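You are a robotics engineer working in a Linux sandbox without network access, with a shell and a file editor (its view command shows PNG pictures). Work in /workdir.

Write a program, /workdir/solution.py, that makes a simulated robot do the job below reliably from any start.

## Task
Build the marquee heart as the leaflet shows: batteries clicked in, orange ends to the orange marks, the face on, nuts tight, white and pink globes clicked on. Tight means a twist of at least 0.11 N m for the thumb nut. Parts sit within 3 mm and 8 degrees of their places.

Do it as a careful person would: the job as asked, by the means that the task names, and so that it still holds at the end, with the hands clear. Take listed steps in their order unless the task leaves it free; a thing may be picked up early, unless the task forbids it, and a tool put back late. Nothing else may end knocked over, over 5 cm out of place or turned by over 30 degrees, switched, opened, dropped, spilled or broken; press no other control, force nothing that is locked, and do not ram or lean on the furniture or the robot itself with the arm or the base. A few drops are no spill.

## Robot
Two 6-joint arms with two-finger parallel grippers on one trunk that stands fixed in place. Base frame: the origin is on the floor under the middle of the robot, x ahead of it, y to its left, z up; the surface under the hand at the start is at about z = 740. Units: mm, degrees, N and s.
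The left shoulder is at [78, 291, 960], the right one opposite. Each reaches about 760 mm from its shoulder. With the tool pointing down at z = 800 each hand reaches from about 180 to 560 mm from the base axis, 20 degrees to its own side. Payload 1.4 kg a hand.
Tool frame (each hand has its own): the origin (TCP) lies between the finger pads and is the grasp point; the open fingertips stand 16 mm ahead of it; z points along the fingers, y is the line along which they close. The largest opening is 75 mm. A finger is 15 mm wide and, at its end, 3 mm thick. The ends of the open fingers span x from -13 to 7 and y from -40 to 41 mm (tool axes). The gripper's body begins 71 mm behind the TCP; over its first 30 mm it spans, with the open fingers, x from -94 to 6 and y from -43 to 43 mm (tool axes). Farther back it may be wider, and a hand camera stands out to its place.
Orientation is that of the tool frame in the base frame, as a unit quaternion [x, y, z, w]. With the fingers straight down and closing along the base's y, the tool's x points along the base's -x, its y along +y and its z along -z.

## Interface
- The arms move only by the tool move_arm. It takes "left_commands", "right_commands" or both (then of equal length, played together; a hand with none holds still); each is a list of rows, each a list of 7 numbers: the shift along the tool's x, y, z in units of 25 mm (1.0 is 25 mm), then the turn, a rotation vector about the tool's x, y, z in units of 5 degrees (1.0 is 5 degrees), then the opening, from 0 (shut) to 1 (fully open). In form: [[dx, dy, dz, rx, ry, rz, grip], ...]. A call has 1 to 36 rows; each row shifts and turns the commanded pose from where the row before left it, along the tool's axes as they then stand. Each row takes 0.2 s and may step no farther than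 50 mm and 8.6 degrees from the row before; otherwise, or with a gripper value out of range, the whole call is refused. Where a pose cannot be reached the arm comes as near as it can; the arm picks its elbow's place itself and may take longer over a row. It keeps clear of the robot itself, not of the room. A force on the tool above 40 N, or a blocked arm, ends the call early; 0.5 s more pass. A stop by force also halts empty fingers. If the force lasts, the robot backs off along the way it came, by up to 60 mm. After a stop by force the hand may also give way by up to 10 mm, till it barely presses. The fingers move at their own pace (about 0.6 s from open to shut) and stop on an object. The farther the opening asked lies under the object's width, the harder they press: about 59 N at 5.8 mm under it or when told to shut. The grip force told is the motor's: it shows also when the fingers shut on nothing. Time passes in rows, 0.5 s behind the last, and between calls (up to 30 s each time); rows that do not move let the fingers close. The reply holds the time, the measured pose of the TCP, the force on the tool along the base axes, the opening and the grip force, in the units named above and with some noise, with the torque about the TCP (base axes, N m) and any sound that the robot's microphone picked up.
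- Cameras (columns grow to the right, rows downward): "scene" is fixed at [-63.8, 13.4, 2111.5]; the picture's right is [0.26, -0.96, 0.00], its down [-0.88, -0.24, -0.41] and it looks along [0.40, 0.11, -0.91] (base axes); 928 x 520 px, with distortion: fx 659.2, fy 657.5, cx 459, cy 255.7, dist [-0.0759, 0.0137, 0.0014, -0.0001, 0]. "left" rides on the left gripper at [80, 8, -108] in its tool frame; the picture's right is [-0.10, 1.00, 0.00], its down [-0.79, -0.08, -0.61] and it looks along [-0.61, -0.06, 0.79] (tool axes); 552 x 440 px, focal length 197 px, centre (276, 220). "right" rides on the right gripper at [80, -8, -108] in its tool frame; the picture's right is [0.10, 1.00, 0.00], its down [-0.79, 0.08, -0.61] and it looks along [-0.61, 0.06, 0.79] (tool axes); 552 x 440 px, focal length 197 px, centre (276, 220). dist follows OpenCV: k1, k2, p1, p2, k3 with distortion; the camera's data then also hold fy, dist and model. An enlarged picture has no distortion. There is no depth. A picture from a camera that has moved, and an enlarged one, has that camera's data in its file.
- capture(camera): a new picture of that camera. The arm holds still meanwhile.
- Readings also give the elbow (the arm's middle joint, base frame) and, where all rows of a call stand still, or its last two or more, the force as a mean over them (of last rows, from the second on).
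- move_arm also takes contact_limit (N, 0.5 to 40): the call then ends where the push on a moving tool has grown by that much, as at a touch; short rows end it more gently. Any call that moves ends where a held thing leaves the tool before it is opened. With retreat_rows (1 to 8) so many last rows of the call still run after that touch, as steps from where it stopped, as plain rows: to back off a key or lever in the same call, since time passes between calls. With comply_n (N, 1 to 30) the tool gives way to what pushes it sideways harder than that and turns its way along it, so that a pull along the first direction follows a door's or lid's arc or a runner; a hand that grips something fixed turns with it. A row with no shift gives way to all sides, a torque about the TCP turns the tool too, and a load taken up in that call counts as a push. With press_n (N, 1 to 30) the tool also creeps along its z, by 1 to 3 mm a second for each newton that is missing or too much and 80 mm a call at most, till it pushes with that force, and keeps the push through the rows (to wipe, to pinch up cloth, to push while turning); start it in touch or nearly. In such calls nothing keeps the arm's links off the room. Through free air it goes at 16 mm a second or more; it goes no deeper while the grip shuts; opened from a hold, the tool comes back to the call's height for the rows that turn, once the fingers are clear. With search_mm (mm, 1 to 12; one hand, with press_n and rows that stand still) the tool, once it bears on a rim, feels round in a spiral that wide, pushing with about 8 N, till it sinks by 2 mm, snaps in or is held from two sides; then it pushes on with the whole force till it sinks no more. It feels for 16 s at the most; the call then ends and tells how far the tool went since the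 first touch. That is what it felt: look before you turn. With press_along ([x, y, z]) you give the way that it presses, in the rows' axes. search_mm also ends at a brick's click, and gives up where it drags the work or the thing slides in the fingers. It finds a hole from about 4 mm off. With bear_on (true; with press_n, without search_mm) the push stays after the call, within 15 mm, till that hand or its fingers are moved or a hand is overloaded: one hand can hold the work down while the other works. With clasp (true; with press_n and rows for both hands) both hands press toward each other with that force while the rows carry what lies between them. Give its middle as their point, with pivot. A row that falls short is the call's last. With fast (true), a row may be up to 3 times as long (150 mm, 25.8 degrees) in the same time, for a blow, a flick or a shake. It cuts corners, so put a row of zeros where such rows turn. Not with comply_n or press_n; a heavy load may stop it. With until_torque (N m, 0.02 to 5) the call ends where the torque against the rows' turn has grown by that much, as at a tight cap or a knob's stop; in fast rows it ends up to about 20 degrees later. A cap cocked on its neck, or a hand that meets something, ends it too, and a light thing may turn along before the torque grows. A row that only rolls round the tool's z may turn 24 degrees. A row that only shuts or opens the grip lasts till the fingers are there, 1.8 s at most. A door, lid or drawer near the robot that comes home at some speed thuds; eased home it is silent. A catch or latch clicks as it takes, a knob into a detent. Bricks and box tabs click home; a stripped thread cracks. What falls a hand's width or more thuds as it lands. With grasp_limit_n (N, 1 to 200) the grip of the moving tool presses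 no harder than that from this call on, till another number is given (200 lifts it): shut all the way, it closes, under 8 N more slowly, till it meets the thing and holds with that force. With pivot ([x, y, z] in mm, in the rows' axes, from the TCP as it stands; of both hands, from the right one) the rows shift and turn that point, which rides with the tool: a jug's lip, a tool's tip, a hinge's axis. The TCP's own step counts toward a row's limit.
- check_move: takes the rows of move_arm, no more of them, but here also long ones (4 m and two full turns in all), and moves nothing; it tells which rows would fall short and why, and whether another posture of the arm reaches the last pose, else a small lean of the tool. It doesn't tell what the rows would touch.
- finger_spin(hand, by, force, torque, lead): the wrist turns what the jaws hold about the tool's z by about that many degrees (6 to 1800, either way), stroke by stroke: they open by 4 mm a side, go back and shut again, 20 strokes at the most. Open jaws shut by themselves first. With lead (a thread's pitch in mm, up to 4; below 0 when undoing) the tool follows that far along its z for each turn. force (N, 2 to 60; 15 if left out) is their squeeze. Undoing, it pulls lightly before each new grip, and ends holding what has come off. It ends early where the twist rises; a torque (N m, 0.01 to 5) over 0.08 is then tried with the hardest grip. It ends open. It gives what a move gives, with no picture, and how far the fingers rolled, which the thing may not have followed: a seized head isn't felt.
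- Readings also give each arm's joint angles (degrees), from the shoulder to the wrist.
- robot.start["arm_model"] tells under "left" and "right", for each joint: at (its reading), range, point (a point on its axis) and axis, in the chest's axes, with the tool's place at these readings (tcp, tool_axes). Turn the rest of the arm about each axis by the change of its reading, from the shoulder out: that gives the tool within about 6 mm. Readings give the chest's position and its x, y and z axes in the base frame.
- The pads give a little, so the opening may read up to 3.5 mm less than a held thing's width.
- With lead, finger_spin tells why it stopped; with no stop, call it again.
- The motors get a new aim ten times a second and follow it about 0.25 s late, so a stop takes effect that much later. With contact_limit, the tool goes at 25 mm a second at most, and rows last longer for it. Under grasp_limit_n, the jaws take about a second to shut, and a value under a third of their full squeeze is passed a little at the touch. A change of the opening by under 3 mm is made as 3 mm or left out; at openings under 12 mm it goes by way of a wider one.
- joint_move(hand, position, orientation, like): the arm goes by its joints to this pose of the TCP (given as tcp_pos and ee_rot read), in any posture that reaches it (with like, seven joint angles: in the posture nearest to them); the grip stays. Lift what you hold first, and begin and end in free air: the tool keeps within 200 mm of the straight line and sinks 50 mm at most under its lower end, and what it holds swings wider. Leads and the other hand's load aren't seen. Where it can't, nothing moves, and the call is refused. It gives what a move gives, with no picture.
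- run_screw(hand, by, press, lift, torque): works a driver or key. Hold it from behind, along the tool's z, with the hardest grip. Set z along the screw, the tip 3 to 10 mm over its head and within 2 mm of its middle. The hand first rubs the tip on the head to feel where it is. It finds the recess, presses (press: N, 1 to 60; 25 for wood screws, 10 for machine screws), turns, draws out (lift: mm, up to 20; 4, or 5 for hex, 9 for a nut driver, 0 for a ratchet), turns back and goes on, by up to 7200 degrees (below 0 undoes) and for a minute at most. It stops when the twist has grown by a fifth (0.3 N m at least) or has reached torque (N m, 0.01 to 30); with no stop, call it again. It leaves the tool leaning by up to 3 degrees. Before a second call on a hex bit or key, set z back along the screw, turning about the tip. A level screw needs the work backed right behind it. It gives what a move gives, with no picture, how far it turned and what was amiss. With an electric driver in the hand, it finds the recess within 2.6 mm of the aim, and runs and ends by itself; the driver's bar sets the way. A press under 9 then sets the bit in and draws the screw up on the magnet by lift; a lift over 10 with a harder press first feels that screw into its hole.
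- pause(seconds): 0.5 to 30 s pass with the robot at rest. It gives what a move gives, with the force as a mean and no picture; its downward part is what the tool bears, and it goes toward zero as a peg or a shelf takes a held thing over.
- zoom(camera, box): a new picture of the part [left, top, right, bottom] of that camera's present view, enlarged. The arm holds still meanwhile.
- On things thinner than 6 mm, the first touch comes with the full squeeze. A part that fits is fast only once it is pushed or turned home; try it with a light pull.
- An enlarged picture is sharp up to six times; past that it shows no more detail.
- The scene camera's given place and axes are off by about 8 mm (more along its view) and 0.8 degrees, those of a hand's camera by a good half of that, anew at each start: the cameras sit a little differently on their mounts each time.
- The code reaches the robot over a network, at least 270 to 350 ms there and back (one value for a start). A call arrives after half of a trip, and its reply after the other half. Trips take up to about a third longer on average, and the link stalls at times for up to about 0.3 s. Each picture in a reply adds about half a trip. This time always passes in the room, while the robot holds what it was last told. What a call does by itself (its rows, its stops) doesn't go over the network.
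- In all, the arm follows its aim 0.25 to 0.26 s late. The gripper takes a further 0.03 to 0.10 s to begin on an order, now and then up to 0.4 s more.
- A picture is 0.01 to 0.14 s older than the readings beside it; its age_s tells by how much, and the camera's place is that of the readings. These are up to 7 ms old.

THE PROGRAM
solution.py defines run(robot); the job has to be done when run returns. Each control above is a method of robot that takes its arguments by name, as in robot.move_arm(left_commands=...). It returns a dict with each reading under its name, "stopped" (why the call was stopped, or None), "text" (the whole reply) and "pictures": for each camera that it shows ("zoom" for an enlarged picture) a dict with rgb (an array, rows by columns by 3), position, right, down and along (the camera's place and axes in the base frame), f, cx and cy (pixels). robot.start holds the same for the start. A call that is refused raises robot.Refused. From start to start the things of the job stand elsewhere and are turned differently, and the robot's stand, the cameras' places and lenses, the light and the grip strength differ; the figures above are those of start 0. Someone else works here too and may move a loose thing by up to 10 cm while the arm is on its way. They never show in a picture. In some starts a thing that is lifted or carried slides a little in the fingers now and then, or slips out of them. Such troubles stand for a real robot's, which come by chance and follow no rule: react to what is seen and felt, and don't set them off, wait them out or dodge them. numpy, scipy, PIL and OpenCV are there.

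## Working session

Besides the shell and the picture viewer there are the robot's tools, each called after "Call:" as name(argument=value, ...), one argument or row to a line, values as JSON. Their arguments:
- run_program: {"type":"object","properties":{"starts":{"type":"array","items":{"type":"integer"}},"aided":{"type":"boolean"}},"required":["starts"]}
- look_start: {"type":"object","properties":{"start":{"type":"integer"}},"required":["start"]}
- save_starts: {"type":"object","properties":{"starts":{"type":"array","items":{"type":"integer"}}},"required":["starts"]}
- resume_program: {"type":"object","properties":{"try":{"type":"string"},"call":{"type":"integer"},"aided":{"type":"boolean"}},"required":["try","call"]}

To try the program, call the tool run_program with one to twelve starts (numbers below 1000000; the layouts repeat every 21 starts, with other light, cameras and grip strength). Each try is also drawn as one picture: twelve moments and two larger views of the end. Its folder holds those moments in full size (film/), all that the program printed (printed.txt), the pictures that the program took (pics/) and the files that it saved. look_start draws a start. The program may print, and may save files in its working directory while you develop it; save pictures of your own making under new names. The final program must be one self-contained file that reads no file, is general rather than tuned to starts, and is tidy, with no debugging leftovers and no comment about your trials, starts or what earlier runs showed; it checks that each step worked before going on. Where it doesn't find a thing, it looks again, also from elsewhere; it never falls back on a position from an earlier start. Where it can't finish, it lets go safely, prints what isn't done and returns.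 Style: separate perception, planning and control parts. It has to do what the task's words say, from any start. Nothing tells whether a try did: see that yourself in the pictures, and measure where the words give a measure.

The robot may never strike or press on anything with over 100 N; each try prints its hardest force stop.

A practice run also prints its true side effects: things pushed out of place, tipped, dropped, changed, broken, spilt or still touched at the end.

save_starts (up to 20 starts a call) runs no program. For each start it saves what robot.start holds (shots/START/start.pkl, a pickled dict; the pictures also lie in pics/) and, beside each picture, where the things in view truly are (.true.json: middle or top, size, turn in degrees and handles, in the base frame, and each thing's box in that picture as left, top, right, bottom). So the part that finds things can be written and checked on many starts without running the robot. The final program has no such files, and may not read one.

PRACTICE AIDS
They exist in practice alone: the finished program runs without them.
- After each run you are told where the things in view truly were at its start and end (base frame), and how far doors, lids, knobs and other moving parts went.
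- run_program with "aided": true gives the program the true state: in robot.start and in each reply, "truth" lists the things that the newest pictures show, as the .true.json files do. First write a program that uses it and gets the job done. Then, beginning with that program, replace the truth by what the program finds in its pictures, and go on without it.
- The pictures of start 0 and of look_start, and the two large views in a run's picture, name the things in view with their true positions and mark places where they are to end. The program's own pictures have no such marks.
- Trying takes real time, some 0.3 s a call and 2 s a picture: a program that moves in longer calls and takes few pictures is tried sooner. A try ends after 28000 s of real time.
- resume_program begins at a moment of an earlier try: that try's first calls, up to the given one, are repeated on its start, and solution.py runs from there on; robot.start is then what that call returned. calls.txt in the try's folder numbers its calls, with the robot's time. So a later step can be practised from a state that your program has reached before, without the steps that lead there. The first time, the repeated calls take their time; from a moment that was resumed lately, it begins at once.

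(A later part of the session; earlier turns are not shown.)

```bash
cd /workdir && cat src/20_perception.py | sed -n 380,702p
```

```text
        return (green > 0.7) & (red < 1.22 * green) & (blue > 0.8 * green) & (blue < 1.12 * red)
    if kind == "pink globe":
        return (red > 1.25 * green) & (blue > 1.1 * green) & (blue > 0.5 * red) & (red > 0.45)
    if kind == "nut":
        return (green - blue > 0.33 * red) & (green > 0.6 * red) & (red > 0.2)
    if kind == "orange":
        return (green < 0.66 * red) & (green > 0.42 * red) & (blue < 0.62 * green) & (red > 0.6)
    return (blue > 1.4 * red) & (blue > 0.3)


def roundness(view, light, grid, cell):
    """For each point of a grid, how much of a ball's outline shows round it."""
    slope = np.stack(np.gradient(light)[::-1], -1)
    slope = (slope / np.maximum(length(slope), 0.03)[..., None]).astype(np.float32)
    lean = (grid - view.eye)[..., :2] / (view.eye - grid)[..., 2:]
    cells = np.stack(np.indices(light.shape)[::-1], -1)
    total = 0
    for way in circle(20):
        stretched = way + lean * (lean @ way / (1 + np.hypot(1, length(lean))))[..., None]
        there = cv2.remap(slope, (cells + stretched * BALL / cell).astype(np.float32), None, cv2.INTER_NEAREST)
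        total = total + (there @ way) ** 4 / 20
    return cv2.GaussianBlur(total, (0, 0), 0.7) - 0.1


def spots(view, kind, centre, radius):
    """Points near centre where the picture has a patch of that kind's colour and size."""
    cell = 1.5
    ticks = np.arange(-radius - 24, radius + 24, cell)
    grid = at_height(np.stack(np.meshgrid(ticks, ticks), -1) + centre[:2], centre[2])
    colours, seen = from_above(view, grid)
    score = cv2.GaussianBlur(np.float32(looks_like(kind, colours) & seen), (0, 0), 6 / cell)
    if kind == "white globe":
        score = (score > 0.75) * roundness(view, colours @ LIGHT, grid, cell)
    peaks = (score == ndimage.maximum_filter(score, 13)) & (score > 0.33) & (length(grid - centre) < radius)
    labels, count = ndimage.label(ndimage.binary_dilation(peaks, iterations=2))
    return [grid[labels == i].mean(0) for i in range(1, count + 1)]


def likely_poses(view, kind, spot):
    """The ways in which a thing that shows at this spot may be lying."""
    around = at_height(circle(12), 0)
    if kind == "nut":
        return [frame_along(axis, spot + shift * axis) for axis in (Z, -Z, *around) for shift in (0, 3.5)]
    if kind == "battery":
        orange = looks_like("orange", view.colours(view.project(
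            spot + np.arange(12, 42, 2)[:, None, None] * at_height(circle(72), 0))))
        axis = at_height(circle(72), 0)[np.argmax(ndimage.uniform_filter1d(orange.mean(0), 5, mode="wrap"))]
        return [frame_along(axis, spot + shift * axis) for shift in (0, 4, 8, 12, 16)]
    axes = [Z, *(around + 0.15 * Z), *(around[::2] - 0.7 * Z), *(around[1::2] + Z)]
    return [frame_along(axis, spot) for axis in axes]


def has_colour(view, thing):
    middle = thing.centre - (thing.kind == "battery") * 8 * thing.axis
    ring = view.project(middle) + circle(16) * 5.5 * view.f / view.depth(middle)
    return looks_like(thing.kind, view.colours(ring[None])).mean() > 0.45


def fit_leaning(views, shape, spot, others):
    """The best fit of a part that leans on something at a spot."""
    axes = np.r_[at_height(circle(8), 1), at_height(circle(8), -1)]
    return max((fit(views, shape, frame_along(axis, spot), spread_of(4, 5, 15, 20), others, (4, 2, 2, 1))
                for axis in axes), key=lambda sighting: sighting.merit)


def fit_held(view, kind, hold, slack):
    """How a thing sits in the fingers: within slack (mm) of a given hold, unless it has clearly slid or turned."""
    shape = SHAPES[kind]
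    seen = fit([view], shape, view.tool @ hold, slack * spread_of(1, 1, 1.5, 1.5), reaches=(slack + 1, 1.5, 1))
    to_beat = seen.share
    for tilts in ((0,), (-36, -18, 18, 36)):
        if to_beat > 0.85:
            break
        slides = [np.r_[0.82 * shift, -hold[1, 3], 0.57 * shift, 0, tilt * DEG, 0]
                  for shift, tilt in product(np.arange(-7.5, 8, 2.5), tilts)]
        slid = max((fit([view], shape, view.tool @ nudged(hold, slide), spread_of(1.5, 1.5, 6, 6), reaches=(2, 1.5, 1))
                    for slide in slides), key=lambda sighting: sighting.merit)
        seen = slid if slid.share > max(to_beat + 0.14, 0.6) else seen
        to_beat = max(to_beat, slid.share)
    return seen


def marked_end(views, box, holder):
    """The direction along the box's x in which a battery holder has its orange mark."""
    ends = [carry(box, at_height(holder + np.c_[np.full(9, side * (HOLDER_END - 2)), -6:6:9j], HOLDER_TOP))
            for side in (-1, 1)]
    looks = [from_above(view, np.array(ends)) for view in views]
    redness = sum((colours @ REDNESS).sum(1) for colours, seen in looks if seen.all())
    return X if redness[1] > redness[0] else -X


def sharpness(view, points):
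    """How well a picture shows these points: from near, from above and enlarged."""
    sight = view.eye - points
    return view.shows(points) * 60 * view.f ** 0.3 * sight[..., 2] ** 2 / length(sight) ** 3


def mosaic(views, height):
    """The colours of the map's cells at a height over the table, each from the pictures that show it best."""
    grid = at_height(GRID[::2, ::2] + 0.5, TABLE + height)
    total, weights = 0, 1e-30
    for view in views:
        weight = sharpness(view, grid)[..., None] ** 10
        total, weights = total + weight * view.colours(view.project(grid)), weights + weight
    return cv2.resize(np.float32(total / weights), GRID_SHAPE[::-1])


def patches(mask, width, area):
    """The outlines of a mask's patches that are at least so wide and so large."""
    solid = cv2.morphologyEx(np.uint8(mask), cv2.MORPH_OPEN, np.ones((width, width)))
    outlines = cv2.findContours(solid, cv2.RETR_EXTERNAL, cv2.CHAIN_APPROX_SIMPLE)[0]
    return [outline for outline in outlines if cv2.contourArea(outline) >= area]


def filled(outline):
    return cv2.fillPoly(np.zeros(GRID_SHAPE, np.uint8), [np.int32(np.round(outline))], 1) > 0


def rectangle_round(outline):
    return filled(cv2.boxPoints(cv2.minAreaRect(outline)))


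def distance_from(mask):
    return cv2.distanceTransform(np.uint8(~mask), cv2.DIST_L2, 5)


def footprint(heart):
    return filled((carry(heart.pose, at_height(OUTLINE, 0))[:, :2] - GRID_ORIGIN)[:, ::-1])


class Scene:
    """What is known of the table and of the things on it."""

    def __init__(self):
        x, y = np.moveaxis(GRID, -1, 0)
        self.walls = np.uint8(np.where(y < -590, WALL, body_height(x, y)))
        self.ground = np.maximum(self.walls, np.uint8(np.clip(2 * (x - 600), 40, WALL)))
        self.level = np.zeros(GRID_SHAPE, np.uint8)  # the height of what things lie on
        self.open_table = np.ones(GRID_SHAPE, bool)
        self.front = 0  # x of the table's edge
        self.box = self.face = None
        self.parts = []

    @property
    def things(self):
        return [thing for thing in (self.box, self.face, *self.parts) if thing]

    @property
    def box_looks(self):
        return "box" if self.face.seat is None else "heart"

    def loose(self, kind):
        return [thing for thing in self.things if thing.kind == kind and thing.seat is None]

    def move_box(self, pose):
        """Notes where the box now stands, with all that is built into it."""
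        propped_up = angle_between(axis_of(pose), Z) > 1.2 * DEG and pose[2, 3] > TABLE + 1.5
        self.box.pose = pose if propped_up else flat_on_table(pose)
        for thing in self.things:
            if thing.seat is not None:
                thing.pose = self.box.pose @ thing.seat

    def solids_near(self, point, radius, but=()):
        return [solid for thing in self.things if thing not in but
                for solid in thing.solids if length(solid[0] - point) < radius]

    def fit_heart(self, view, kind, guess, tilt, held):
        """The box, the face or the two together with their globes, near a guess that is so many degrees off level."""
        globes = [part for part in self.parts if "globe" in part.kind and part.seat is not None]
        balls = [(Thing(globe.kind, globe.seat).solids[0], WHITE_ON_RED if "white" in globe.kind else PINK_ON_RED)
                 for globe in globes]
        whole, fine = (replace(SHAPES[name], solids=SHAPES[name].solids + balls) for name in (kind, "post tops"))
        others = self.solids_near(pos(guess), 150, but=[self.box, self.face, held, *globes])
        seen = fit([view], whole, guess, spread_of(5, 1.5, tilt, 3), others, (9, 6, 4, 2, 1))
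        if kind == "heart" and seen.share > 0.5:
            seen.pose = fit([view], fine, seen.pose, spread_of(1, 0.2, 0.1, 0.4), others, (2, 1)).pose
        return seen

    def map_table(self, views):
        """Finds the table's edge, the boards with their pegs, and the leaflet and the cartons behind."""
        colours = mosaic(views, BOARD_HEIGHT + 2)
        red, green, blue = np.moveaxis(colours, -1, 0)
        x, y = np.moveaxis(GRID, -1, 0)
        grey = (np.abs(red - blue) < 0.16 * green) & (green > 0.65)
        self.front = GRID_ORIGIN[0] + np.argmax(grey.mean(1) > 0.55)
        table = x >= self.front
        spare = table & (distance_from(footprint(self.box) | footprint(self.face)) > 14)

        tall = (x > 880) | ((x > 720) & (y > 470))
        pictures = patches(spare & (x > 580) & (green < 0.8 * red) & (blue > 0.9 * green), 9, 2500)
        if pictures:
            tall |= distance_from(rectangle_round(np.concatenate(pictures))) < 30
        boards = np.zeros(GRID_SHAPE, bool)
        brown = (blue < np.where(green < 0.78, 0.88, 0.75) * red) & (blue < green)
        brown |= distance_from(looks_like("battery", colours)) < 6
        for outline in patches(spare & ~tall & brown, 27, 3000):
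            patch = filled(outline)
            if x[patch].min() > 650:
                tall |= patch
            else:
                rectangle = rectangle_round(outline)
                boards |= rectangle if patch.sum() > 0.7 * rectangle.sum() else patch
        wood = np.median(green[boards]) if boards.any() else 1
        pegs = boards & (green > 1.45 * wood) & (blue < 0.85 * green) & (blue > 0.55 * green)

        self.level = np.uint8(BOARD_HEIGHT * boards)
        heights = self.level + PEG_HEIGHT * pegs + 2.2 * np.cumsum(tall, 0)
        self.ground = np.maximum(self.walls, np.uint8(heights.clip(max=WALL)))
        self.open_table = table & (self.ground < 30) & (x < 830)

    def support(self, point):
        """The z of what a thing at this point lies on."""
        for heart, height in ((self.face, FACE_PLATE), (self.box, BOX_FLOOR)):
            if cv2.pointPolygonTest(np.float32(OUTLINE), carry(inverse(heart.pose), point)[:2].tolist(), False) > 0:
                return heart.centre[2] + height
        return TABLE + on_map(self.level, point)

    def lift_of(self, thing):
        return min(solid[:, 2].min() for solid in thing.solids) - self.support(thing.centre)

    def may_roll_off(self, thing):
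        """Whether a thing is a globe on the rim of a board, from where it would roll as far as the table's edge."""
        raised = np.concatenate(thing.solids)[:, 2].min() > TABLE + BOARD_HEIGHT / 2
        on_rim = raised and on_map(distance_from(self.level == 0), thing.centre) < 14
        return "globe" in thing.kind and on_rim and thing.centre[0] < self.front + 115

    def likelihood(self, thing, expected):
        """Up to 1, by how well a thing could rest in its pose, and whether that is the expected one."""
        toppling = "globe" in thing.kind and 8 * DEG < angle_between(thing.axis, Z) < 48 * DEG
        surprising = expected and angle_between(thing.axis, expected.axis) > 15 * DEG
        resting = np.interp(abs(self.lift_of(thing)), (3, 7), (1, 0.75))
        return resting * (0.3 if toppling else 1) * (0.9 if surprising else 1)

    def identify(self, views, kind, spot, expected=None):
        """The thing of that kind at a spot, if the pictures bear it out."""
        shape, others = SHAPES[kind], self.solids_near(spot, 70, but=[expected])
        if "globe" in kind:
            ball = Shape(shape.solids[:1], any_contrast=shape.any_contrast)
            ball = fit(views, ball, frame(position=spot), spread_of(5, 6, 1, 1), others, (5, 3, 2))
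            if ball.share < 0.35:
                return None
            spot = pos(ball.pose)

        def refined(guesses, reaches):
            tilts = [15 if "globe" in kind and guess[2, 2] < 0.99 else 0.7 for guess in guesses]
            tries = [fit(views, shape, guess, spread_of(4, 5, tilt, 20), others, reaches)
                     for guess, tilt in zip(guesses, tilts)]
            return sorted(tries, key=lambda seen: seen.merit * self.likelihood(Thing(kind, seen.pose), expected))

        guesses = [seen.pose for seen in refined(likely_poses(views[-1], kind, spot), (4, 2))[-4:]]
        if expected:
            guesses += [frame(rot(expected.pose), spot + shift) for shift in (ORIGIN, *at_height(3 * circle(6), 0))]
        best = refined(guesses, (2, 1))[-1]
        if kind == "nut" and best.share < 0.8:
            leaning = fit_leaning(views, shape, pos(best.pose), others)
            best = leaning if leaning.share > max(best.share + 0.12, 0.7) else best
        thing = Thing(kind, best.pose, best.share)
        unmistakable = kind == "nut" and best.share > 0.85  # brass takes on the colour of what it mirrors
        if best.share < 0.5 or best.count < 15 or not (unmistakable or has_colour(views[-1], thing)):
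            return None
        sight = views[-1].eye - thing.centre
        thing.pose = shifted(thing.pose, sight / sight[2] * max(-1.5 - self.lift_of(thing), 0))
        return thing

    def recheck(self, view, thing):
        """Revises a part's pose by a close picture. Returns whether it is still about where it was."""
        near = sorted(spots(view, thing.kind, thing.centre, 24), key=lambda spot: length(spot - thing.centre))
        for spot in near + [thing.centre]:
            seen = self.identify([view], thing.kind, spot, thing)
            if seen and not self.is_known(view, thing.kind, seen.centre, but=thing):
                earlier = [old for old, there in thing.views.items() if in_line(old, seen.centre, there, 6)
                           and angle_between(there - old.eye, seen.centre - view.eye) > 12 * DEG]
                if earlier:
                    old = max(earlier, key=lambda old: length(old.eye - view.eye))
                    old.bring_in_line(thing.views[old], view.eye, seen.centre)
                    seen = self.identify([old, view], thing.kind, seen.centre, thing) or seen
                thing.pose = fit([view], SHAPES[thing.kind], seen.pose, spread_of(2, 0.3, 0.3, 1), reaches=(2, 1)).pose
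                thing.quality, thing.views[view] = seen.quality, thing.centre
                return True
        return False

    def is_known(self, view, kind, point, also=(), but=None):
        return any(in_line(view, point, thing.centre) for thing in (*self.parts, *also)
                   if thing.kind == kind and thing is not but)

    def spot_things(self, views, kind, centre=None):
        """Things of a kind that show in the pictures (round a point, if one is given) and aren't known yet."""
        found = []
        for view in views:
            middle = view.on_level(PICTURE * (0.5, 0.35), TABLE) if centre is None else centre
            candidates = spots(view, kind, at_height(middle, TABLE + 14), 230)
            if self.face.seat is not None:
                candidates += spots(view, kind, self.box.centre + (DECK + 12) * Z, 120)
            for spot in candidates:
                rests = on_map(self.open_table, spot) and 0 < spot[2] - self.support(spot) < 25
                among_posts = kind != "battery" and self.support(spot) == TABLE + BOX_FLOOR
                if not rests or among_posts or self.is_known(view, kind, spot, found):
                    continue
                helpers = sorted((other for other in views if other.shows(spot) and length(other.eye - view.eye) > 60),
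                                 key=lambda other: sharpness(other, spot))[-2:]
                thing = self.identify([view], kind, spot)
                if thing and helpers:
                    thing = self.identify([*helpers, view], kind, thing.centre) or thing
                found += [thing] if thing and not self.is_known(view, kind, thing.centre, found) else []
        return found

    def take_stock(self, views, kind, centre=None, tries=0):
        """Adds the parts of a kind that the pictures show; of too many, the doubtful ones are left out.

        Returns whether all are now accounted for."""
        found = self.spot_things(views, kind, centre)
        for thing in found:
            thing.tries = tries
        ranked = sorted([part for part in self.parts if part.kind == kind] + found,
                        key=lambda part: (part.seat is None, -part.quality))
        kept = [part for i, part in enumerate(ranked) if i < PARTS[kind] or part.quality > 0.72]
        self.parts = [part for part in self.parts if part.kind != kind] + kept
        return sum(part.seat is not None or part.quality > 0.68 for part in kept) >= PARTS[kind]


def in_line(view, a, b, within=17):
    """Whether two points show at nearly the same place."""
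    return length(view.project(a) - view.project(b)) * view.depth(a) / view.f < within
```

```bash
cd /workdir && cat tools/pics.py; ls runs/031_start840/pics | sed -n 1,5p; python tools/pics.py 3 0.8 031_start840:834,880,926,972,1110,1112
```

```text
# pics.py cols scale RUN:n,n,n RUN:n ...  -> /tmp/m.png
import sys,os,pickle
from PIL import Image,ImageDraw
cols,scale=int(sys.argv[1]),float(sys.argv[2]); ims=[]
for a in sys.argv[3:]:
    run,ns=a.split(':'); d='/workdir/runs/'+run; log=pickle.load(open(d+'/log.pkl','rb'))
    files=sorted((f for f in os.listdir(d+'/pics') if f.endswith('.png')),key=lambda f:int(f.split('_')[0]))
    files=files[-sum(len(x['reply']['pictures']) for x in log[1:]):]
    for n in map(int,ns.split(',')):
        while not log[n]['reply']['pictures']: n-=1
        im=Image.open(d+'/pics/'+files[sum(len(x['reply']['pictures']) for x in log[1:n])]).convert('RGB').resize((int(552*scale),int(440*scale)),Image.LANCZOS)
        ImageDraw.Draw(im).text((3,3),str(n),fill=(0,255,0)); ims.append(im)
w,h=ims[0].size; W=Image.new('RGB',(w*cols,h*-(-len(ims)//cols)))
for k,i in enumerate(ims): W.paste(i,(k%cols*w,k//cols*h))
W.save('/tmp/m.png')
000_left.json
000_left.png
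000_right.json
000_right.png
000_scene.json
```

View /tmp/m.png

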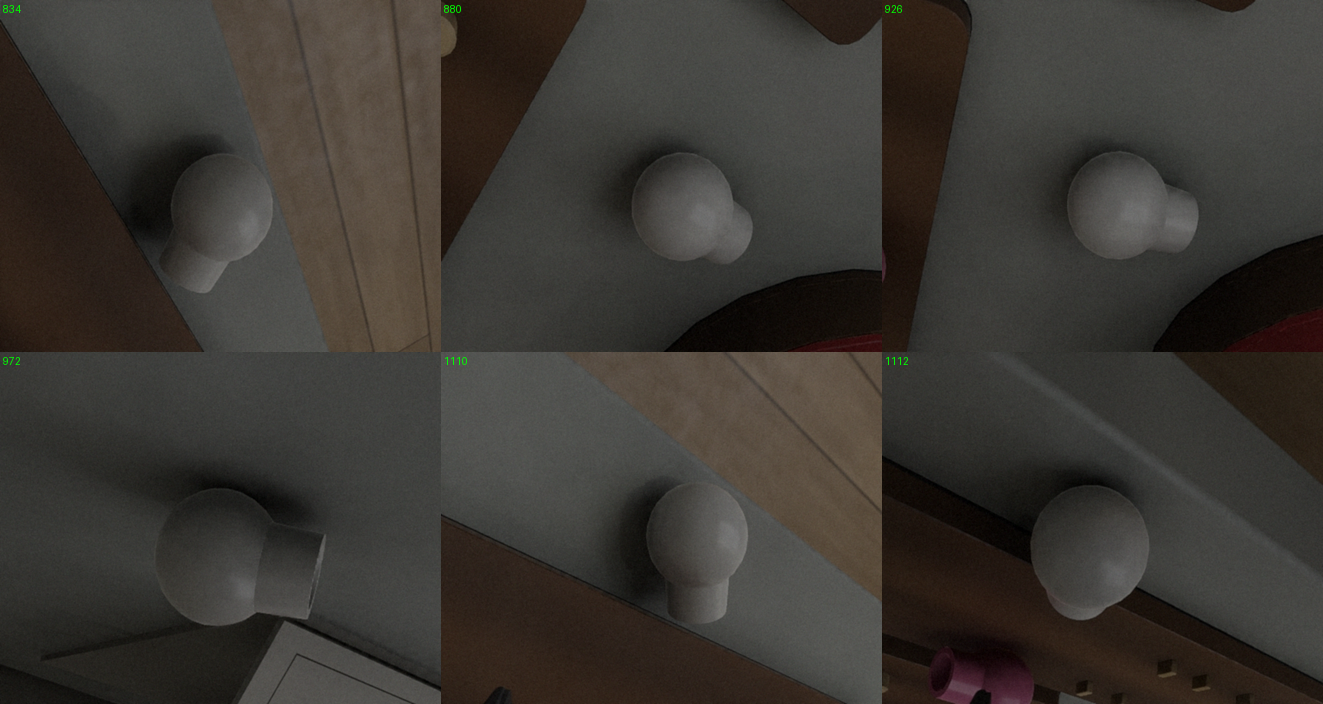

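```bash
cd /workdir && sed -n 1,380p src/20_perception.py
```

```text
# ======================================================================================
# Perception
# ======================================================================================

PICTURE = np.array([552, 440])

# Weights of red, green and blue in which a thing is brighter than what lies round it.
REDNESS, WARMTH, LIGHT = np.array([1.0, -1.0, 0.0]), np.array([1.0, 0.0, -1.0]), np.array([0.2, 0.4, 0.4])
PINKNESS, BRASS = np.array([0.5, -1.4, 0.9]), np.array([0.1, 1.1, -1.2])
WHITE_ON_RED, WHITE_ON_WOOD, PINK_ON_RED = np.array([(-0.5, 1.0, 0.0), (-0.7, 0.0, 1.0), (-0.3, 0.0, 1.0)])


def grey_of(rgb, tint=np.ones(3), tolerance=0.4):
    """The colour that the grey table has in a picture, given a rough idea of it."""
    colours = np.asarray(rgb, float)[::6, ::6].reshape(-1, 3)
    evened = colours * tint.mean() / tint
    grey = colours[(evened.min(1) > 80) & (np.ptp(evened, axis=1) < tolerance * evened.max(1))]
    return np.median(grey, 0) if len(grey) > 300 else 160 * tint / tint.mean()


class View:
    """A hand camera's picture, with the state of the arm that took it."""

    def __init__(self, picture, tint, model, q, slack, opening):
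        self.model, self.q, self.slack, self.opening = model, q, slack, opening
        self.f, self.centre = picture["f"], np.array([picture["cx"], picture["cy"]]) - 0.5
        self.rgb = np.asarray(picture["rgb"], np.uint8)
        self.grey = grey_of(self.rgb, tint, 0.15)
        self.smooth = cv2.GaussianBlur(self.rgb, (0, 0), 0.8)
        self.place()

    def place(self):
        """Works out where the picture was taken and what the hand hides, by the arm's model as it stands."""
        self.tool = self.model.true_pose(self.q, self.slack)
        self.camera = self.tool @ self.model.mount
        self.eye = pos(self.camera)
        self.open = cv2.rectangle(np.ones(PICTURE[::-1], np.uint8), (0, 0), PICTURE - 1, 0, 5)
        self.hide(carry(self.tool, part) for part in hand_solids(self.opening))

    def bring_in_line(self, point, eye, other):
        """Shifts the camera so that its line of sight to a point meets that from an eye to another point."""
        across = unit(np.cross(point - self.eye, other - eye))
        self.camera = shifted(self.tool @ self.model.mount, across * (across @ (other - point)))
        self.eye = pos(self.camera)

    def hide(self, solids):
        for hull in map(self.hull, solids):
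            cv2.polylines(cv2.fillConvexPoly(self.open, hull, 0), [hull], True, 0, 3 + round(self.f / 70))

    def depth(self, points):
        return np.maximum((points - self.eye) @ axis_of(self.camera), 1)

    def project(self, points):
        seen = (points - self.eye) @ rot(self.camera)
        return seen[..., :2] / np.maximum(seen[..., 2:], 1) * self.f + self.centre

    def rays(self, pixels):
        return at_height((pixels - self.centre) / self.f, 1) @ rot(self.camera).T

    def on_level(self, pixels, z):
        rays = self.rays(pixels)
        return self.eye + rays * ((z - self.eye[2]) / np.minimum(rays[..., 2], -1e-3))[..., None]

    def colours(self, pixels):
        """The colours at a grid of pixels, with the table's grey as 1."""
        rgb = cv2.remap(self.smooth, pixels.astype(np.float32), None, cv2.INTER_LINEAR,
                        borderMode=cv2.BORDER_REPLICATE)
        return rgb / self.grey.astype(np.float32)

    def hull(self, corners):
        return cv2.convexHull(np.round(np.clip(self.project(corners), -2e4, 2e4)).astype(np.int32))

    def shows(self, points):
        """Which of these points are in the picture and not behind the hand."""
        return lookup(self.open, self.project(points)) > 0

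    def cover(self, solids):
        """For each pixel, the depth of the nearest of these solids; 0 on the hand and the border."""
        depths = self.open * np.int16(9999)
        for depth, i in sorted(((self.depth(solid.mean(0)), i) for i, solid in enumerate(solids)), reverse=True):
            cv2.fillConvexPoly(depths, self.hull(solids[i]), int(depth))
        return depths * self.open


def lookup(image, pixels):
    pixels = np.round(np.clip(pixels, 0, PICTURE - 1)).astype(int)
    return image[pixels[..., 1], pixels[..., 0]]


@dataclass
class Shape:
    """What a thing looks like: convex solids and upright walls, each with its colour weights."""
    solids: list  # (corners, weights or None if its outline isn't used)
    walls: list = field(default_factory=list)  # (points, normals, z if seen, z if turned away, weights)
    slabs: list = field(default_factory=list)  # solids that hide nothing
    rings: list = field(default_factory=list)  # circles on the end faces: (radius, z, weights)
    bands: list = field(default_factory=list)  # circles round its side: (radius, z, weights of what lies above)
    any_contrast: bool = False  # whether other changes of colour count as edges, too
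    mirrors: bool = False  # whether its side, seen nearly along the axis, looks like what lies behind it

    def edges(self, view, pose, others):
        """Points on the outlines in view, with their normals in the picture and their colour weights."""
        solids = [carry(pose, corners) for corners, _ in self.solids]
        parts, eye = [], carry(inverse(pose), view.eye)
        for corners, (_, weights) in zip(solids, self.solids):
            if weights is not None and not (self.mirrors and abs(unit(eye)[2]) > np.cos(17 * DEG)):
                parts.append((*silhouette(view, corners), weights, -14))
        for radius, z, weights in self.rings:
            if unit(eye - z * Z)[2] * np.sign(z) > 0.3:
                parts.append((*silhouette(view, carry(pose, lathe((radius, z), count=40))), weights, 14))
        for radius, z, weights in self.bands:
            points = carry(pose, lathe((radius, z), count=60)[circle(60) @ unit(eye[:2]) > 0.5])
            downhill = view.project(points) - view.project(points + axis_of(pose))
            parts.append((points, downhill[:, ::-1] * (-1, 1), weights, 24))
        for points, normals, z_seen, z_away, weights in self.walls:
            points = at_height(points, np.where(np.sum((eye[:2] - points) * normals, 1) > 0, z_seen, z_away))
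            ahead = points + at_height(normals[:, ::-1] * (1, -1), 0)
            points, ahead = carry(pose, points), carry(pose, ahead)
            parts.append((points, view.project(ahead) - view.project(points), weights, 14))
        counts = [len(part[0]) for part in parts]
        points, tangents = (np.concatenate([part[i] for part in parts]) for i in (0, 1))
        weights, nearer = (np.repeat([part[i] for part in parts], counts, 0) for i in (2, 3))
        normals = unit(tangents[:, ::-1] * (1, -1))
        cover = view.cover([*solids, *others])
        clear = lookup(cover, view.project(points) + 3 * normals) > np.maximum(view.depth(points) - nearer, 0)
        return points[clear], normals[clear], weights[clear]


def silhouette(view, corners):
    """Points round a convex solid's outline, with its tangents in the picture."""
    pixels = np.clip(view.project(corners), -2e4, 2e4)
    order = cv2.convexHull(pixels.astype(np.float32), returnPoints=False)[:, 0]
    order = np.r_[order, order[0]]
    sides = np.diff(pixels[order], axis=0)
    gone = np.r_[0, np.cumsum(length(sides))]
    marks = np.linspace(0, gone[-1], int(np.clip(gone[-1] / 4, 6, 100)), endpoint=False)
    points = np.stack([np.interp(marks, gone, corners[order, i]) for i in range(3)], 1)
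    return points, sides[np.clip(np.searchsorted(gone, marks) - 1, 0, None)]


def find_edges(view, points, normals, weights, reach, any_contrast):
    """How many pixels out along each normal the picture's edge lies, and its contrast."""
    steps = np.maximum(reach * view.f / view.depth(points), 3.0) / 14
    offsets = steps[:, None] * np.arange(-18, 19)
    colours = view.colours(view.project(points)[:, None] + offsets[..., None] * normals[:, None])
    gap = int(np.clip(round(1.2 / np.median(steps)), 1, 3))
    change = ndimage.gaussian_filter1d(np.roll(colours, gap, 1) - np.roll(colours, -gap, 1), gap / 3, axis=1)
    fall = np.sum(change * weights[:, None], -1)
    if any_contrast:
        fall = np.maximum(fall, 0.4 * length(change))
    best = 5 + np.argmax((fall * np.exp(-(np.arange(-18, 19) / 18) ** 2))[:, 5:-5], 1)
    before, peak, after = (fall[np.arange(len(best)), best + i] for i in (-1, 0, 1))
    fine = np.clip((after - before) / np.maximum(2 * (2 * peak - before - after), 1e-6), -1, 1)
    return (best - 18 + fine) * steps, peak


@dataclass
class Sighting:
    """A pose fitted to pictures, of which view is the last."""
    view: View
    camera: np.ndarray  # where the camera was taken to be
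    pose: np.ndarray
    weight: np.ndarray  # inverse covariance of a twist of the pose, from the pictures alone
    count: int  # edge points that should show
    share: float  # of those, how many do

    @property
    def merit(self):
        return self.count * (self.share - 0.5)


def edge_misses(view, shape, pose, others, reach):
    """For each point of the outline: its offset, the trust in it, pixels per mm, and its slopes."""
    points, normals, weights = shape.edges(view, pose, others)
    if len(points) < 3:
        return np.zeros((0, 10))
    offsets, contrast = find_edges(view, points, normals, weights, reach, shape.any_contrast)
    scale = view.f / view.depth(points)
    lean = np.sum(normals * (view.project(points) - view.centre), 1) / view.f
    push = np.c_[normals, -lean] @ rot(view.camera).T * scale[:, None]
    trust = np.clip((contrast - 0.015) / 0.04, 0, 1)
    return np.c_[offsets, trust, scale, push, np.cross(points - pos(pose), push), np.ones(len(push))]


def fit(views, shape, guess, spread, others=(), reaches=(4, 2, 1)):
    """Fits a shape's edges to pictures. spread is how far off the guess may be, as a twist.

    Edges are sought within each of the reaches (mm) in turn. A seventh unknown takes up blur.
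    """
    prior = np.diag(1 / np.r_[spread, 0.25] ** 2)
    pose = guess
    for reach in reaches:
        misses = np.concatenate([edge_misses(view, shape, pose, others, reach) for view in views])
        if len(misses) < 8:
            return Sighting(views[-1], views[-1].camera, guess, np.zeros((6, 6)), len(misses), 0.0)
        (offsets, trust, scale), slopes, step = misses[:, :3].T, misses[:, 3:], np.zeros(7)
        for tolerance in np.geomspace(reach, reach / 4, 5):
            tolerance = np.maximum(tolerance * scale, 1.0)
            belief = trust / (1 + ((offsets - slopes @ step) / tolerance) ** 2) ** 2 / tolerance ** 2
            weight = slopes.T @ (belief[:, None] * slopes)
            pull = prior @ np.r_[twist_between(pose, guess), 0]
            step = np.linalg.solve(weight + prior, slopes.T @ (belief * offsets) + pull)
        pose = nudged(pose, step[:6])
    share = np.mean(trust * (np.abs(offsets - slopes @ step) < np.maximum(0.45 * scale, 1.2)))
    weight = weight[:6, :6] - np.outer(weight[:6, 6], weight[6, :6]) / (weight[6, 6] + prior[6, 6])
    return Sighting(views[-1], views[-1].camera, pose, weight, len(misses), share)


def inset(corners, by):
    """A polygon with its sides moved inward."""
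    sides = unit(np.roll(corners, -1, 0) - corners)[:, ::-1] * (1, -1)
    before = np.roll(sides, 1, 0)
    return corners - by * (sides + before) / (1 + np.sum(sides * before, 1))[:, None]


def rim_solids(wall, low, high):
    ring = np.stack([OUTLINE, inset(OUTLINE, wall)], 1)
    pieces = np.concatenate([ring, np.roll(ring, -1, 0)], 1)
    return [(prism(piece, low, high), None) for piece in pieces]


def hole_walls(centres, radius, z_seen, z_away, weights):
    return [(centre + radius * circle(16), -circle(16), z_seen, z_away, weights) for centre in centres]


def make_shapes():
    outer, outward = along_polygon(OUTLINE, 4)
    inner, inward = along_polygon(inset(OUTLINE, BOX_WALL)[::-1], 4)
    cone = ((POST_RADIUS, POST_SHOULDER), (POST_TIP_RADIUS, POST_TOP))
    posts = [(lathe((POST_RADIUS, BOX_FLOOR), *cone, centre=post), WHITE_ON_WOOD) for post in POSTS]
    post_tops = [(lathe(*cone, centre=post), WHITE_ON_RED) for post in POSTS]
    post_tops += rim_solids(FACE_WALL, BOX_HEIGHT, BOX_HEIGHT + FACE_HEIGHT)
    leds = [lathe((LED_RADIUS, POST_TOP), (LED_RADIUS, LED_TOP), centre=post) for post in POSTS]
    studs = [lathe((STUD_RADIUS, DECK), (STUD_RADIUS, STUD_TOP), centre=stud) for stud in STUDS]
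    spacers = [lathe((6, BOX_FLOOR), (6, BOX_HEIGHT), centre=stud) for stud in STUDS]
    holders = [block((side * HOLDER_GAP, side * HOLDER_END), (y - 10.5, y + 10.5), (BOX_FLOOR, HOLDER_TOP))
               for _, y in HOLDERS for side in (-1, 1)]
    beds = [block((-HOLDER_END, HOLDER_END), (y - 10.5, y + 10.5), (BOX_FLOOR, HOLDER_FLOOR)) for _, y in HOLDERS]
    halves = [OUTLINE[side * OUTLINE[:, 0] >= 0] for side in (-1, 1)]
    ball = lathe(*(BALL * circle(40)[np.arange(-10, 11)]), count=40)
    neck = lathe((NECK_RADIUS, -NECK_END), (NECK_RADIUS, -9))
    return {
        "box": Shape(rim_solids(BOX_WALL, 0, BOX_HEIGHT) + posts
                     + [(solid, None) for solid in leds + studs + spacers + holders],
                     [(outer, outward, BOX_HEIGHT, BOX_HEIGHT, WARMTH + 0.15 * LIGHT),
                      (inner, inward, BOX_HEIGHT, BOX_HEIGHT, 0.5 * WARMTH + 0.5 * LIGHT)],
                     beds + [prism(half, 0, BOX_FLOOR) for half in halves]),
        "face": Shape(rim_solids(FACE_WALL, 0, FACE_HEIGHT),
                      [(outer, outward, 0, FACE_HEIGHT, REDNESS)]
                      + hole_walls(POSTS, POST_HOLE, 0, FACE_PLATE, REDNESS)
                      + hole_walls(STUDS, STUD_HOLE, 0, FACE_PLATE, REDNESS),
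                      [prism(half, 0, FACE_PLATE) for half in halves]),
        "heart": Shape(post_tops, [(outer, outward, BOX_HEIGHT, BOX_HEIGHT + FACE_HEIGHT, REDNESS)]),
        "post tops": Shape(post_tops),
        "white globe": Shape([(ball, LIGHT), (neck, LIGHT)], any_contrast=True),
        "pink globe": Shape([(ball, PINKNESS), (neck, PINKNESS)], any_contrast=True),
        "nut": Shape([(lathe((NUT_RADIUS, -NUT_HALF), (NUT_RADIUS, NUT_HALF), count=40), BRASS),
                      (lathe((HUB_RADIUS, -HUB_END), (HUB_RADIUS, -NUT_HALF)), BRASS)],
                     rings=[(NUT_RADIUS, NUT_HALF, BRASS), (NUT_BORE, NUT_HALF, -BRASS), (NUT_RADIUS, -NUT_HALF, BRASS),
                            (HUB_RADIUS, -HUB_END, BRASS), (NUT_BORE + COUNTERSINK, -HUB_END, -BRASS),
                            (NUT_BORE, COUNTERSINK - HUB_END, -BRASS)], any_contrast=True, mirrors=True),
        "battery": Shape([(lathe((CELL_RADIUS, -CELL_HALF), (CELL_RADIUS, CELL_BAND)), -WARMTH),
                          (lathe((CELL_RADIUS, CELL_BAND), (CELL_RADIUS, CELL_HALF)), REDNESS)],
                         bands=[(CELL_RADIUS, CELL_BAND, WARMTH)], any_contrast=True),
    }


SHAPES = make_shapes()


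def spread_of(across, up, tilt, yaw):
    """How far off a pose may be, from mm and degrees."""
    return np.array([across, across, up, tilt * DEG, tilt * DEG, yaw * DEG])


def from_above(view, points):
    """The picture's colours at a grid of points, and which of the points are in view."""
    return view.colours(view.project(points)), view.shows(points)


def find_heart(view, kind, centre, radius):
    """The best match of the box, the face or the two together, within a radius of a point."""
    cell = 3.0
    ticks = np.arange(-radius - 150, radius + 150, cell)
    grid = np.stack(np.meshgrid(ticks, ticks), -1) + centre[:2]
    colours, seen = from_above(view, at_height(grid, TABLE + {"face": 10, "box": 16, "heart": 34}[kind]))
    red, green, blue = np.moveaxis(colours, -1, 0)
    alike = (blue < 0.8 * red) & (green > 0.72 * red) if kind == "box" else green + blue < 0.95 * red
    evidence = (seen * (2.0 * alike - 1)).astype(np.float32)
    matches = []
    for yaw in np.arange(0, 360, 8) * DEG:
        inside = np.zeros((101, 101), np.float32)
        cv2.fillPoly(inside, [np.round(OUTLINE @ about(Z, yaw)[:2, :2].T / cell + 50).astype(np.int32)], 1)
        template = 3 * inside - 2 * cv2.dilate(inside, np.ones((9, 9)))
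        _, score, _, corner = cv2.minMaxLoc(cv2.matchTemplate(evidence, template, cv2.TM_CCORR))
        matches.append((score, yaw, tuple(grid[corner[1] + 50, corner[0] + 50])))
    sightings = [fit([view], SHAPES[kind], frame(about(Z, yaw), at_height(place, TABLE)),
                     spread_of(20, 20, 4, 10), reaches=(16, 12, 8, 5, 3, 2, 1))
                 for _, yaw, place in sorted(matches)[-5:]]
    return max(sightings, key=lambda sighting: sighting.merit)


def locate_heart(views, kind):
    """The pose of the box, the face or the two together, from the picture that shows it best (or None)."""
    sightings = [find_heart(view, kind, view.on_level(PICTURE * (0.5, 0.35), TABLE), 200) for view in views]
    best = max(sightings, key=lambda sighting: sighting.merit)
    return best.pose if best.merit > 30 else None


def flat_on_table(pose):
    return frame(about(Z, yaw_of(pose)), at_height(pos(pose), TABLE))


def calibrate(models, landmarks):
    """Fits the arms' errors to lists of sightings, each list of one thing that lay flat on the table.

    Returns the poses of those things.
    """
    size = len(ArmModel.SPREAD)
    floor = np.diag(spread_of(0.3, 0.3, 0.1, 0.1) ** 2)
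    groups = []
    for model in models:
        seen = [(i, s) for i, sightings in enumerate(landmarks) for s in sightings if s.view.model is model]
        columns = [(i, s.view.q, s.view.slack, s.camera, s.pose,
                    np.linalg.inv(np.linalg.cholesky(np.linalg.inv(s.weight) + floor))) for i, s in seen]
        groups.append([np.array(column) for column in zip(*columns)])

    def adopt(values):
        for i, model in enumerate(models):
            model.errors = values[i * size:(i + 1) * size] * model.SPREAD
        places = values[len(models) * size:].reshape(-1, 3)
        return frame(about(Z, places[:, 2] * DEG), at_height(places, TABLE))

    def misses(values):
        poses = adopt(values)
        parts = [values[:len(models) * size]]
        for model, (index, q, slack, camera, pose, scale) in zip(models, groups):
            expected = camera @ inverse(model.true_pose(q, slack) @ model.mount) @ poses[index]
            miss = (scale @ twist_between(pose, expected)[..., None])[..., 0]
            parts.append((miss / (1 + (length(miss)[:, None] / 5) ** 2) ** 0.25).ravel())
        return np.concatenate(parts)

    first = [model.errors / model.SPREAD for model in models]
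    first += [np.r_[pos(seen[-1].pose)[:2], yaw_of(seen[-1].pose) / DEG] for seen in landmarks]
    return adopt(least_squares(misses, np.concatenate(first), max_nfev=25, ftol=1e-4).x)


@dataclass(eq=False)
class Thing:
    kind: str
    pose: np.ndarray
    quality: float = 0.0  # how well it was seen
    views: dict = field(default_factory=dict)  # close looks at it as it now lies, with where each showed it
    seat: np.ndarray = None  # its pose in the frame of the box, once it is built in
    tries: int = 0  # how often it has been chosen
    rests: tuple = ()  # the poses in which it was lately put down
    misses: tuple = ()  # the tool poses in which the fingers didn't get round it

    @property
    def centre(self):
        return pos(self.pose)

    @property
    def axis(self):
        return axis_of(self.pose)

    @property
    def solids(self):
        return [carry(self.pose, corners) for corners, _ in SHAPES[self.kind].solids]

    @property
    def bulk(self):
        return self.solids + [carry(self.pose, corners) for corners in SHAPES[self.kind].slabs]


def looks_like(kind, colours):
    """Which colours are those of this kind of thing (of a battery: its blue part)."""
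    red, green, blue = np.moveaxis(colours, -1, 0)
    if kind == "white globe":
        return (green > 0.7) & (red < 1.22 * green) & (blue > 0.8 * green) & (blue < 1.12 * red)
```

```bash
cd /workdir && cat dev/load.py dev/log.py
```

```text
import glob as _g
for _f in sorted(_g.glob('/workdir/src/*.py')): exec(compile(open(_f).read(),_f,'exec'))
import pickle, json, time, os, sys
from PIL import Image
np.set_printoptions(precision=2,suppress=True,linewidth=200)
def load_run(run,calibrated=False):
    d='/workdir/runs/'+run; log=pickle.load(open(d+'/log.pkl','rb')); st=log[0]['reply']
    models={h:ArmModel(h,st) for h in ('left','right')}; views=[]
    for n,e in enumerate(log):
        if 'view' in e:
            if calibrated is True or calibrated is False or n in calibrated: views.append(load_view(run,log,n,None if calibrated else models))
    return log,models,views
def load_view(run,log,n,models=None):
    e=log[n]; w=e['view']; (k,p),=e['reply']['pictures'].items(); p=dict(p)
    files=sorted((f for f in os.listdir(f'/workdir/runs/{run}/pics') if f.endswith('.png')),key=lambda f:int(f.split('_')[0]))
    files=[f for f in files if int(f.split('_')[0])>0]; i=sum(len(x['reply']['pictures']) for x in log[1:n])
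    p['rgb']=np.array(Image.open(f'/workdir/runs/{run}/pics/{files[i]}'))
    if models: m=models[w['hand']]
    else: m=ArmModel(w['hand'],log[0]['reply']); m.errors=w['errors']
    v=View(p,grey_of(np.array(Image.open(f'/workdir/runs/{run}/pics/000_{m.hand}.png'))),m,w['q'],w['slack'],w['opening']); v.n=n; v.tag=e['tag']; v.truth=e['reply'].get('truth'); v.run=run; return v
def sheet(images,out,cols=3,scale=1.0):
    h,w=images[0].shape[:2]; images=[np.ascontiguousarray(i if i.ndim==3 else np.dstack([i]*3)).astype(np.uint8) for i in images]
    images=[cv2.resize(i,(int(w*scale),int(h*scale)),interpolation=cv2.INTER_AREA) for i in images]
    images+=[images[0]*0]*(-len(images)%cols)
    Image.fromarray(np.vstack([np.hstack(images[i:i+cols]) for i in range(0,len(images),cols)])).save(out)
RUNS=['011_start%d'%s for s in (0,3,8,17,26,31,35)]
def draw(v,items,others=()):
    im=np.ascontiguousarray(v.rgb.copy())
    for kind,pose in items:
        p,n,w=SHAPES[kind].edges(v,pose,others)
        for u in v.project(p): cv2.circle(im,tuple(np.round(u*8).astype(int)),8,(0,255,0),-1,cv2.LINE_AA,3)
    return im
def true_heart(log,name):
    t=[t for t in log[0]['reply']['truth'] if name in t['name']][0]
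    return frame(about(Z,t['yaw']*DEG),at_height(t['centre'],TABLE))
def calib_run(r):
    log,M,V=load_run(r); S={'box':[],'face':[]}; raw=[]
    for v in V:
        if v.tag in('box','face'):
            s=find_heart(v,v.tag,pos(true_heart(log,v.tag)),120); raw.append(round(s.share,2))
            if s.share>0.5: S[v.tag].append(s)
    P=calibrate(list(M.values()),list(S.values()))
    for v in V: v.place()
    S={k:[fit([v],SHAPES[k],p,spread_of(3,3,1,1)) for v in V if v.tag==k] for k,p in zip(S,P)}
    P=calibrate(list(M.values()),list(S.values()))
    for v in V: v.place()
    return log,M,V,S,P,raw
def cal_run(r):
    log,M,V=load_run(r); E,P=pickle.load(open('/workdir/dev/CAL.pkl','rb'))[r]
    for h in M: M[h].errors=E[h]
    for v in V: v.place()
    return log,M,V,P
CRUNS=[r for r in RUNS if not r.endswith('t8')]
import io,zlib,re
def thaw(f):
    class U(pickle.Unpickler):
        def persistent_load(s,k): return None if k=='@robot' else {} if k=='@list' else globals()[k]
    return U(io.BytesIO(zlib.decompress(open('/workdir/runs/'+f if f[0]!='/' else f,'rb').read()))).load()
def states(r): return sorted(_g.glob(f'/workdir/runs/{r}/state_*'),key=lambda f:int(f.split('_')[-1][:-4]))
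def log_of(r): return pickle.load(open(f'/workdir/runs/{r}/log.pkl','rb'))
def unpack(d):
    m=ArmModel(d['w']['hand'],d['start']); m.errors=d['w']['errors']; w=d['w']
    return View(dict(d['p'],rgb=np.array(Image.open(d['file']))),d['tint'],m,w['q'],w['slack'],w['opening'])
import pickle, time, traceback
np.set_printoptions(precision=2,suppress=True,linewidth=200)
LOG=[]; TAG=[None]
def dbg(*a):
    with open('dbg.txt','a') as f: _print(f'[{len(LOG)-1}]',*a,file=f)
class Log:
    def __init__(s,robot): s.r=robot; s.start=robot.start; s.Refused=robot.Refused; s.add('start',{},robot.start)
    def add(s,n,k,r):
        d=dict(r); d['pictures']={c:{a:b for a,b in p.items() if a!='rgb'} for c,p in (r.get('pictures') or {}).items()}
        LOG.append(dict(name=n,args=k,reply=d,tag=TAG[0],real=time.time()))
        if r.get('stopped'): dbg('STOPPED',r['stopped'])
        for key in r:
            if 'sound' in key or 'heard' in key: dbg('SOUND',r[key])
        if len(LOG)%50==0: s.save()
    def __getattr__(s,n):
        def f(**k):
            r=getattr(s.r,n)(**k); s.add(n,k,r); return r
        return f
    def save(s): pickle.dump(LOG,open('log.pkl','wb'))
_note=Arm.note
def _note2(s,r): s.reply=r; _note(s,r)
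Arm.note=_note2
_look=Arm.look
def _look2(s,*a,**k):
    v=_look(s,*a,**k); v.n=len(LOG)-1
    LOG[-1]['view']=dict(hand=s.hand,q=v.q,slack=v.slack,opening=v.opening,errors=s.model.errors.copy()); return v
Arm.look=_look2
_follow=Arm.follow
def _follow2(s,poses,*a,**k):
    r=_follow(s,poses,*a,**k); e=twist_between(np.asarray(poses)[-1],s.pose)
    LOG[-1]['move']=dict(hand=s.hand,miss=e,friction=s.friction.copy(),aim=s.aim,q=s.q,pose=s.pose,goal=np.asarray(poses)[-1]); return r
Arm.follow=_follow2
import io,zlib,base64
class _P(pickle.Pickler):
    def persistent_id(s,o):
        if isinstance(o,type) and globals().get(o.__name__) is o and o.__module__==Log.__module__: return o.__name__
        if isinstance(o,Log): return '@robot'
        if isinstance(o,dict) and o and isinstance(next(iter(o)),View): return '@list'
def thaw(b,robot=None):
    class U(pickle.Unpickler):
        def persistent_load(s,k): return robot if k=='@robot' else {} if k=='@list' else globals()[k]
    j=U(io.BytesIO(zlib.decompress(b))).load()
    for t in j.scene.things: t.views={}
    return j
_do=Job.do
def _do2(s,step):
    if step.done: return
    f=io.BytesIO(); _P(f).dump(s); open(f'state_{CALL0+len(LOG)-1}.bin','wb').write(zlib.compress(f.getvalue()))
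    dbg('=====',step.name,'call',CALL0+len(LOG)-1,'t',s.arm.reply['time']); _do(s,step)
Job.do=_do2
CALL0=0; STATE=None
_print=print
def print(*a): _print(*a); dbg('PRINT',*a)
_run=run
def run(robot):
    robot=Log(robot)
    if STATE:
        Job.__init__=lambda s,r:s.__dict__.update(thaw(base64.b64decode(STATE),r).__dict__); Job.prepare=lambda s:None
    try: globals().get('main',_run)(robot)
    except Exception as e: dbg(traceback.format_exc()); print("CRASH",repr(e))
    finally: robot.save()
def brief(P): return f'{pos(P).round(1)} ax {axis_of(P).round(3)}'
def _wrap(cls,name,after):
    f=getattr(cls,name,None)
    if f is None: return
    def g(s,*a,**k):
        r=f(s,*a,**k); after(s,r,*a,**k); return r
    setattr(cls,name,g)
def _truth(kind,c):
    T=[t for t in LOG[-1]['reply'].get('truth') or [] if kind in t['name']]
    if T: t=min(T,key=lambda t:length(c-t['centre'])); return f"true {t['centre']} tilt {t['tilt']} yaw {t['yaw']}"
    return ''
_wrap(Workbench,'refresh',lambda s,r,t:dbg('refresh',t.kind,r,brief(t.pose),f'q{t.quality:.2f}',len(t.views),_truth(t.kind,t.centre)))
_wrap(Workbench,'measure_hold',lambda s,r,*a:dbg('hold',brief(s.hold),r and f'q{r.share:.2f} n{r.count}',_truth(s.held.kind,pos(s.arm.pose))))
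_wrap(Workbench,'measure',lambda s,r,k,p,*a:dbg('measure',k,(twist_between(p,r.pose)/[1,1,1,DEG,DEG,DEG]).round(2),f'q{r.share:.2f} n{r.count}'))
_wrap(Arm,'set_fingers',lambda s,r,g,**k:dbg('fingers',g,'->',s.opening,s.reply[s.hand+'_grasp_force']))
_wrap(Arm,'push',lambda s,r,P,pt,W,*a,**k:dbg('push',W[-1],'off',(carry(s.pose,pt)-carry(np.reshape(P,(-1,4,4))[-1],pt)).round(1),'F',s.force,'M',s.torque,'w',s.opening))
_wrap(Arm,'settle',lambda s,r,P,pt,*a,**k:dbg('settle',(carry(s.pose,pt)-carry(P,pt)).round(2),(twist_between(P,s.pose)[3:]/DEG).round(2)))

_wrap(Workbench,'plan',lambda s,r,t,*a:r and dbg('plan',t.kind,'LR'[r.arm],'pick',brief(r.pick),'place',brief(r.place),'last' if r.last else f'rest az {r.target[2,2]:.0f}'))
_wrap(Workbench,'get_ready',lambda s,r:dbg('stock',r,[(t.kind[0],*t.centre.round().astype(int).tolist(),round(float(t.axis[2]),1),round(float(t.quality),2)) for t in s.scene.parts]))
_wrap(Workbench,'search',lambda s,r,k,*a:dbg('SEARCH',k,a,[t.centre.round().tolist() for t in s.scene.loose(k)]))
_wrap(Job,'inspect',lambda s,r,st,*a:dbg('inspect',(r/[1,1,1,DEG,DEG,DEG]).round(1),_truth(st.kind,st.part.centre)))
_wrap(Job,'offset_from',lambda s,r,*a:dbg('offset',r.round(1)))
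_init=Failed.__init__
def _init2(s,*a): _init(s,*a); dbg('FAILED',*a,'<',' '.join(f.name for f in traceback.extract_stack()[-2:-12:-1] if f.name!='g'))
Failed.__init__=_init2
```

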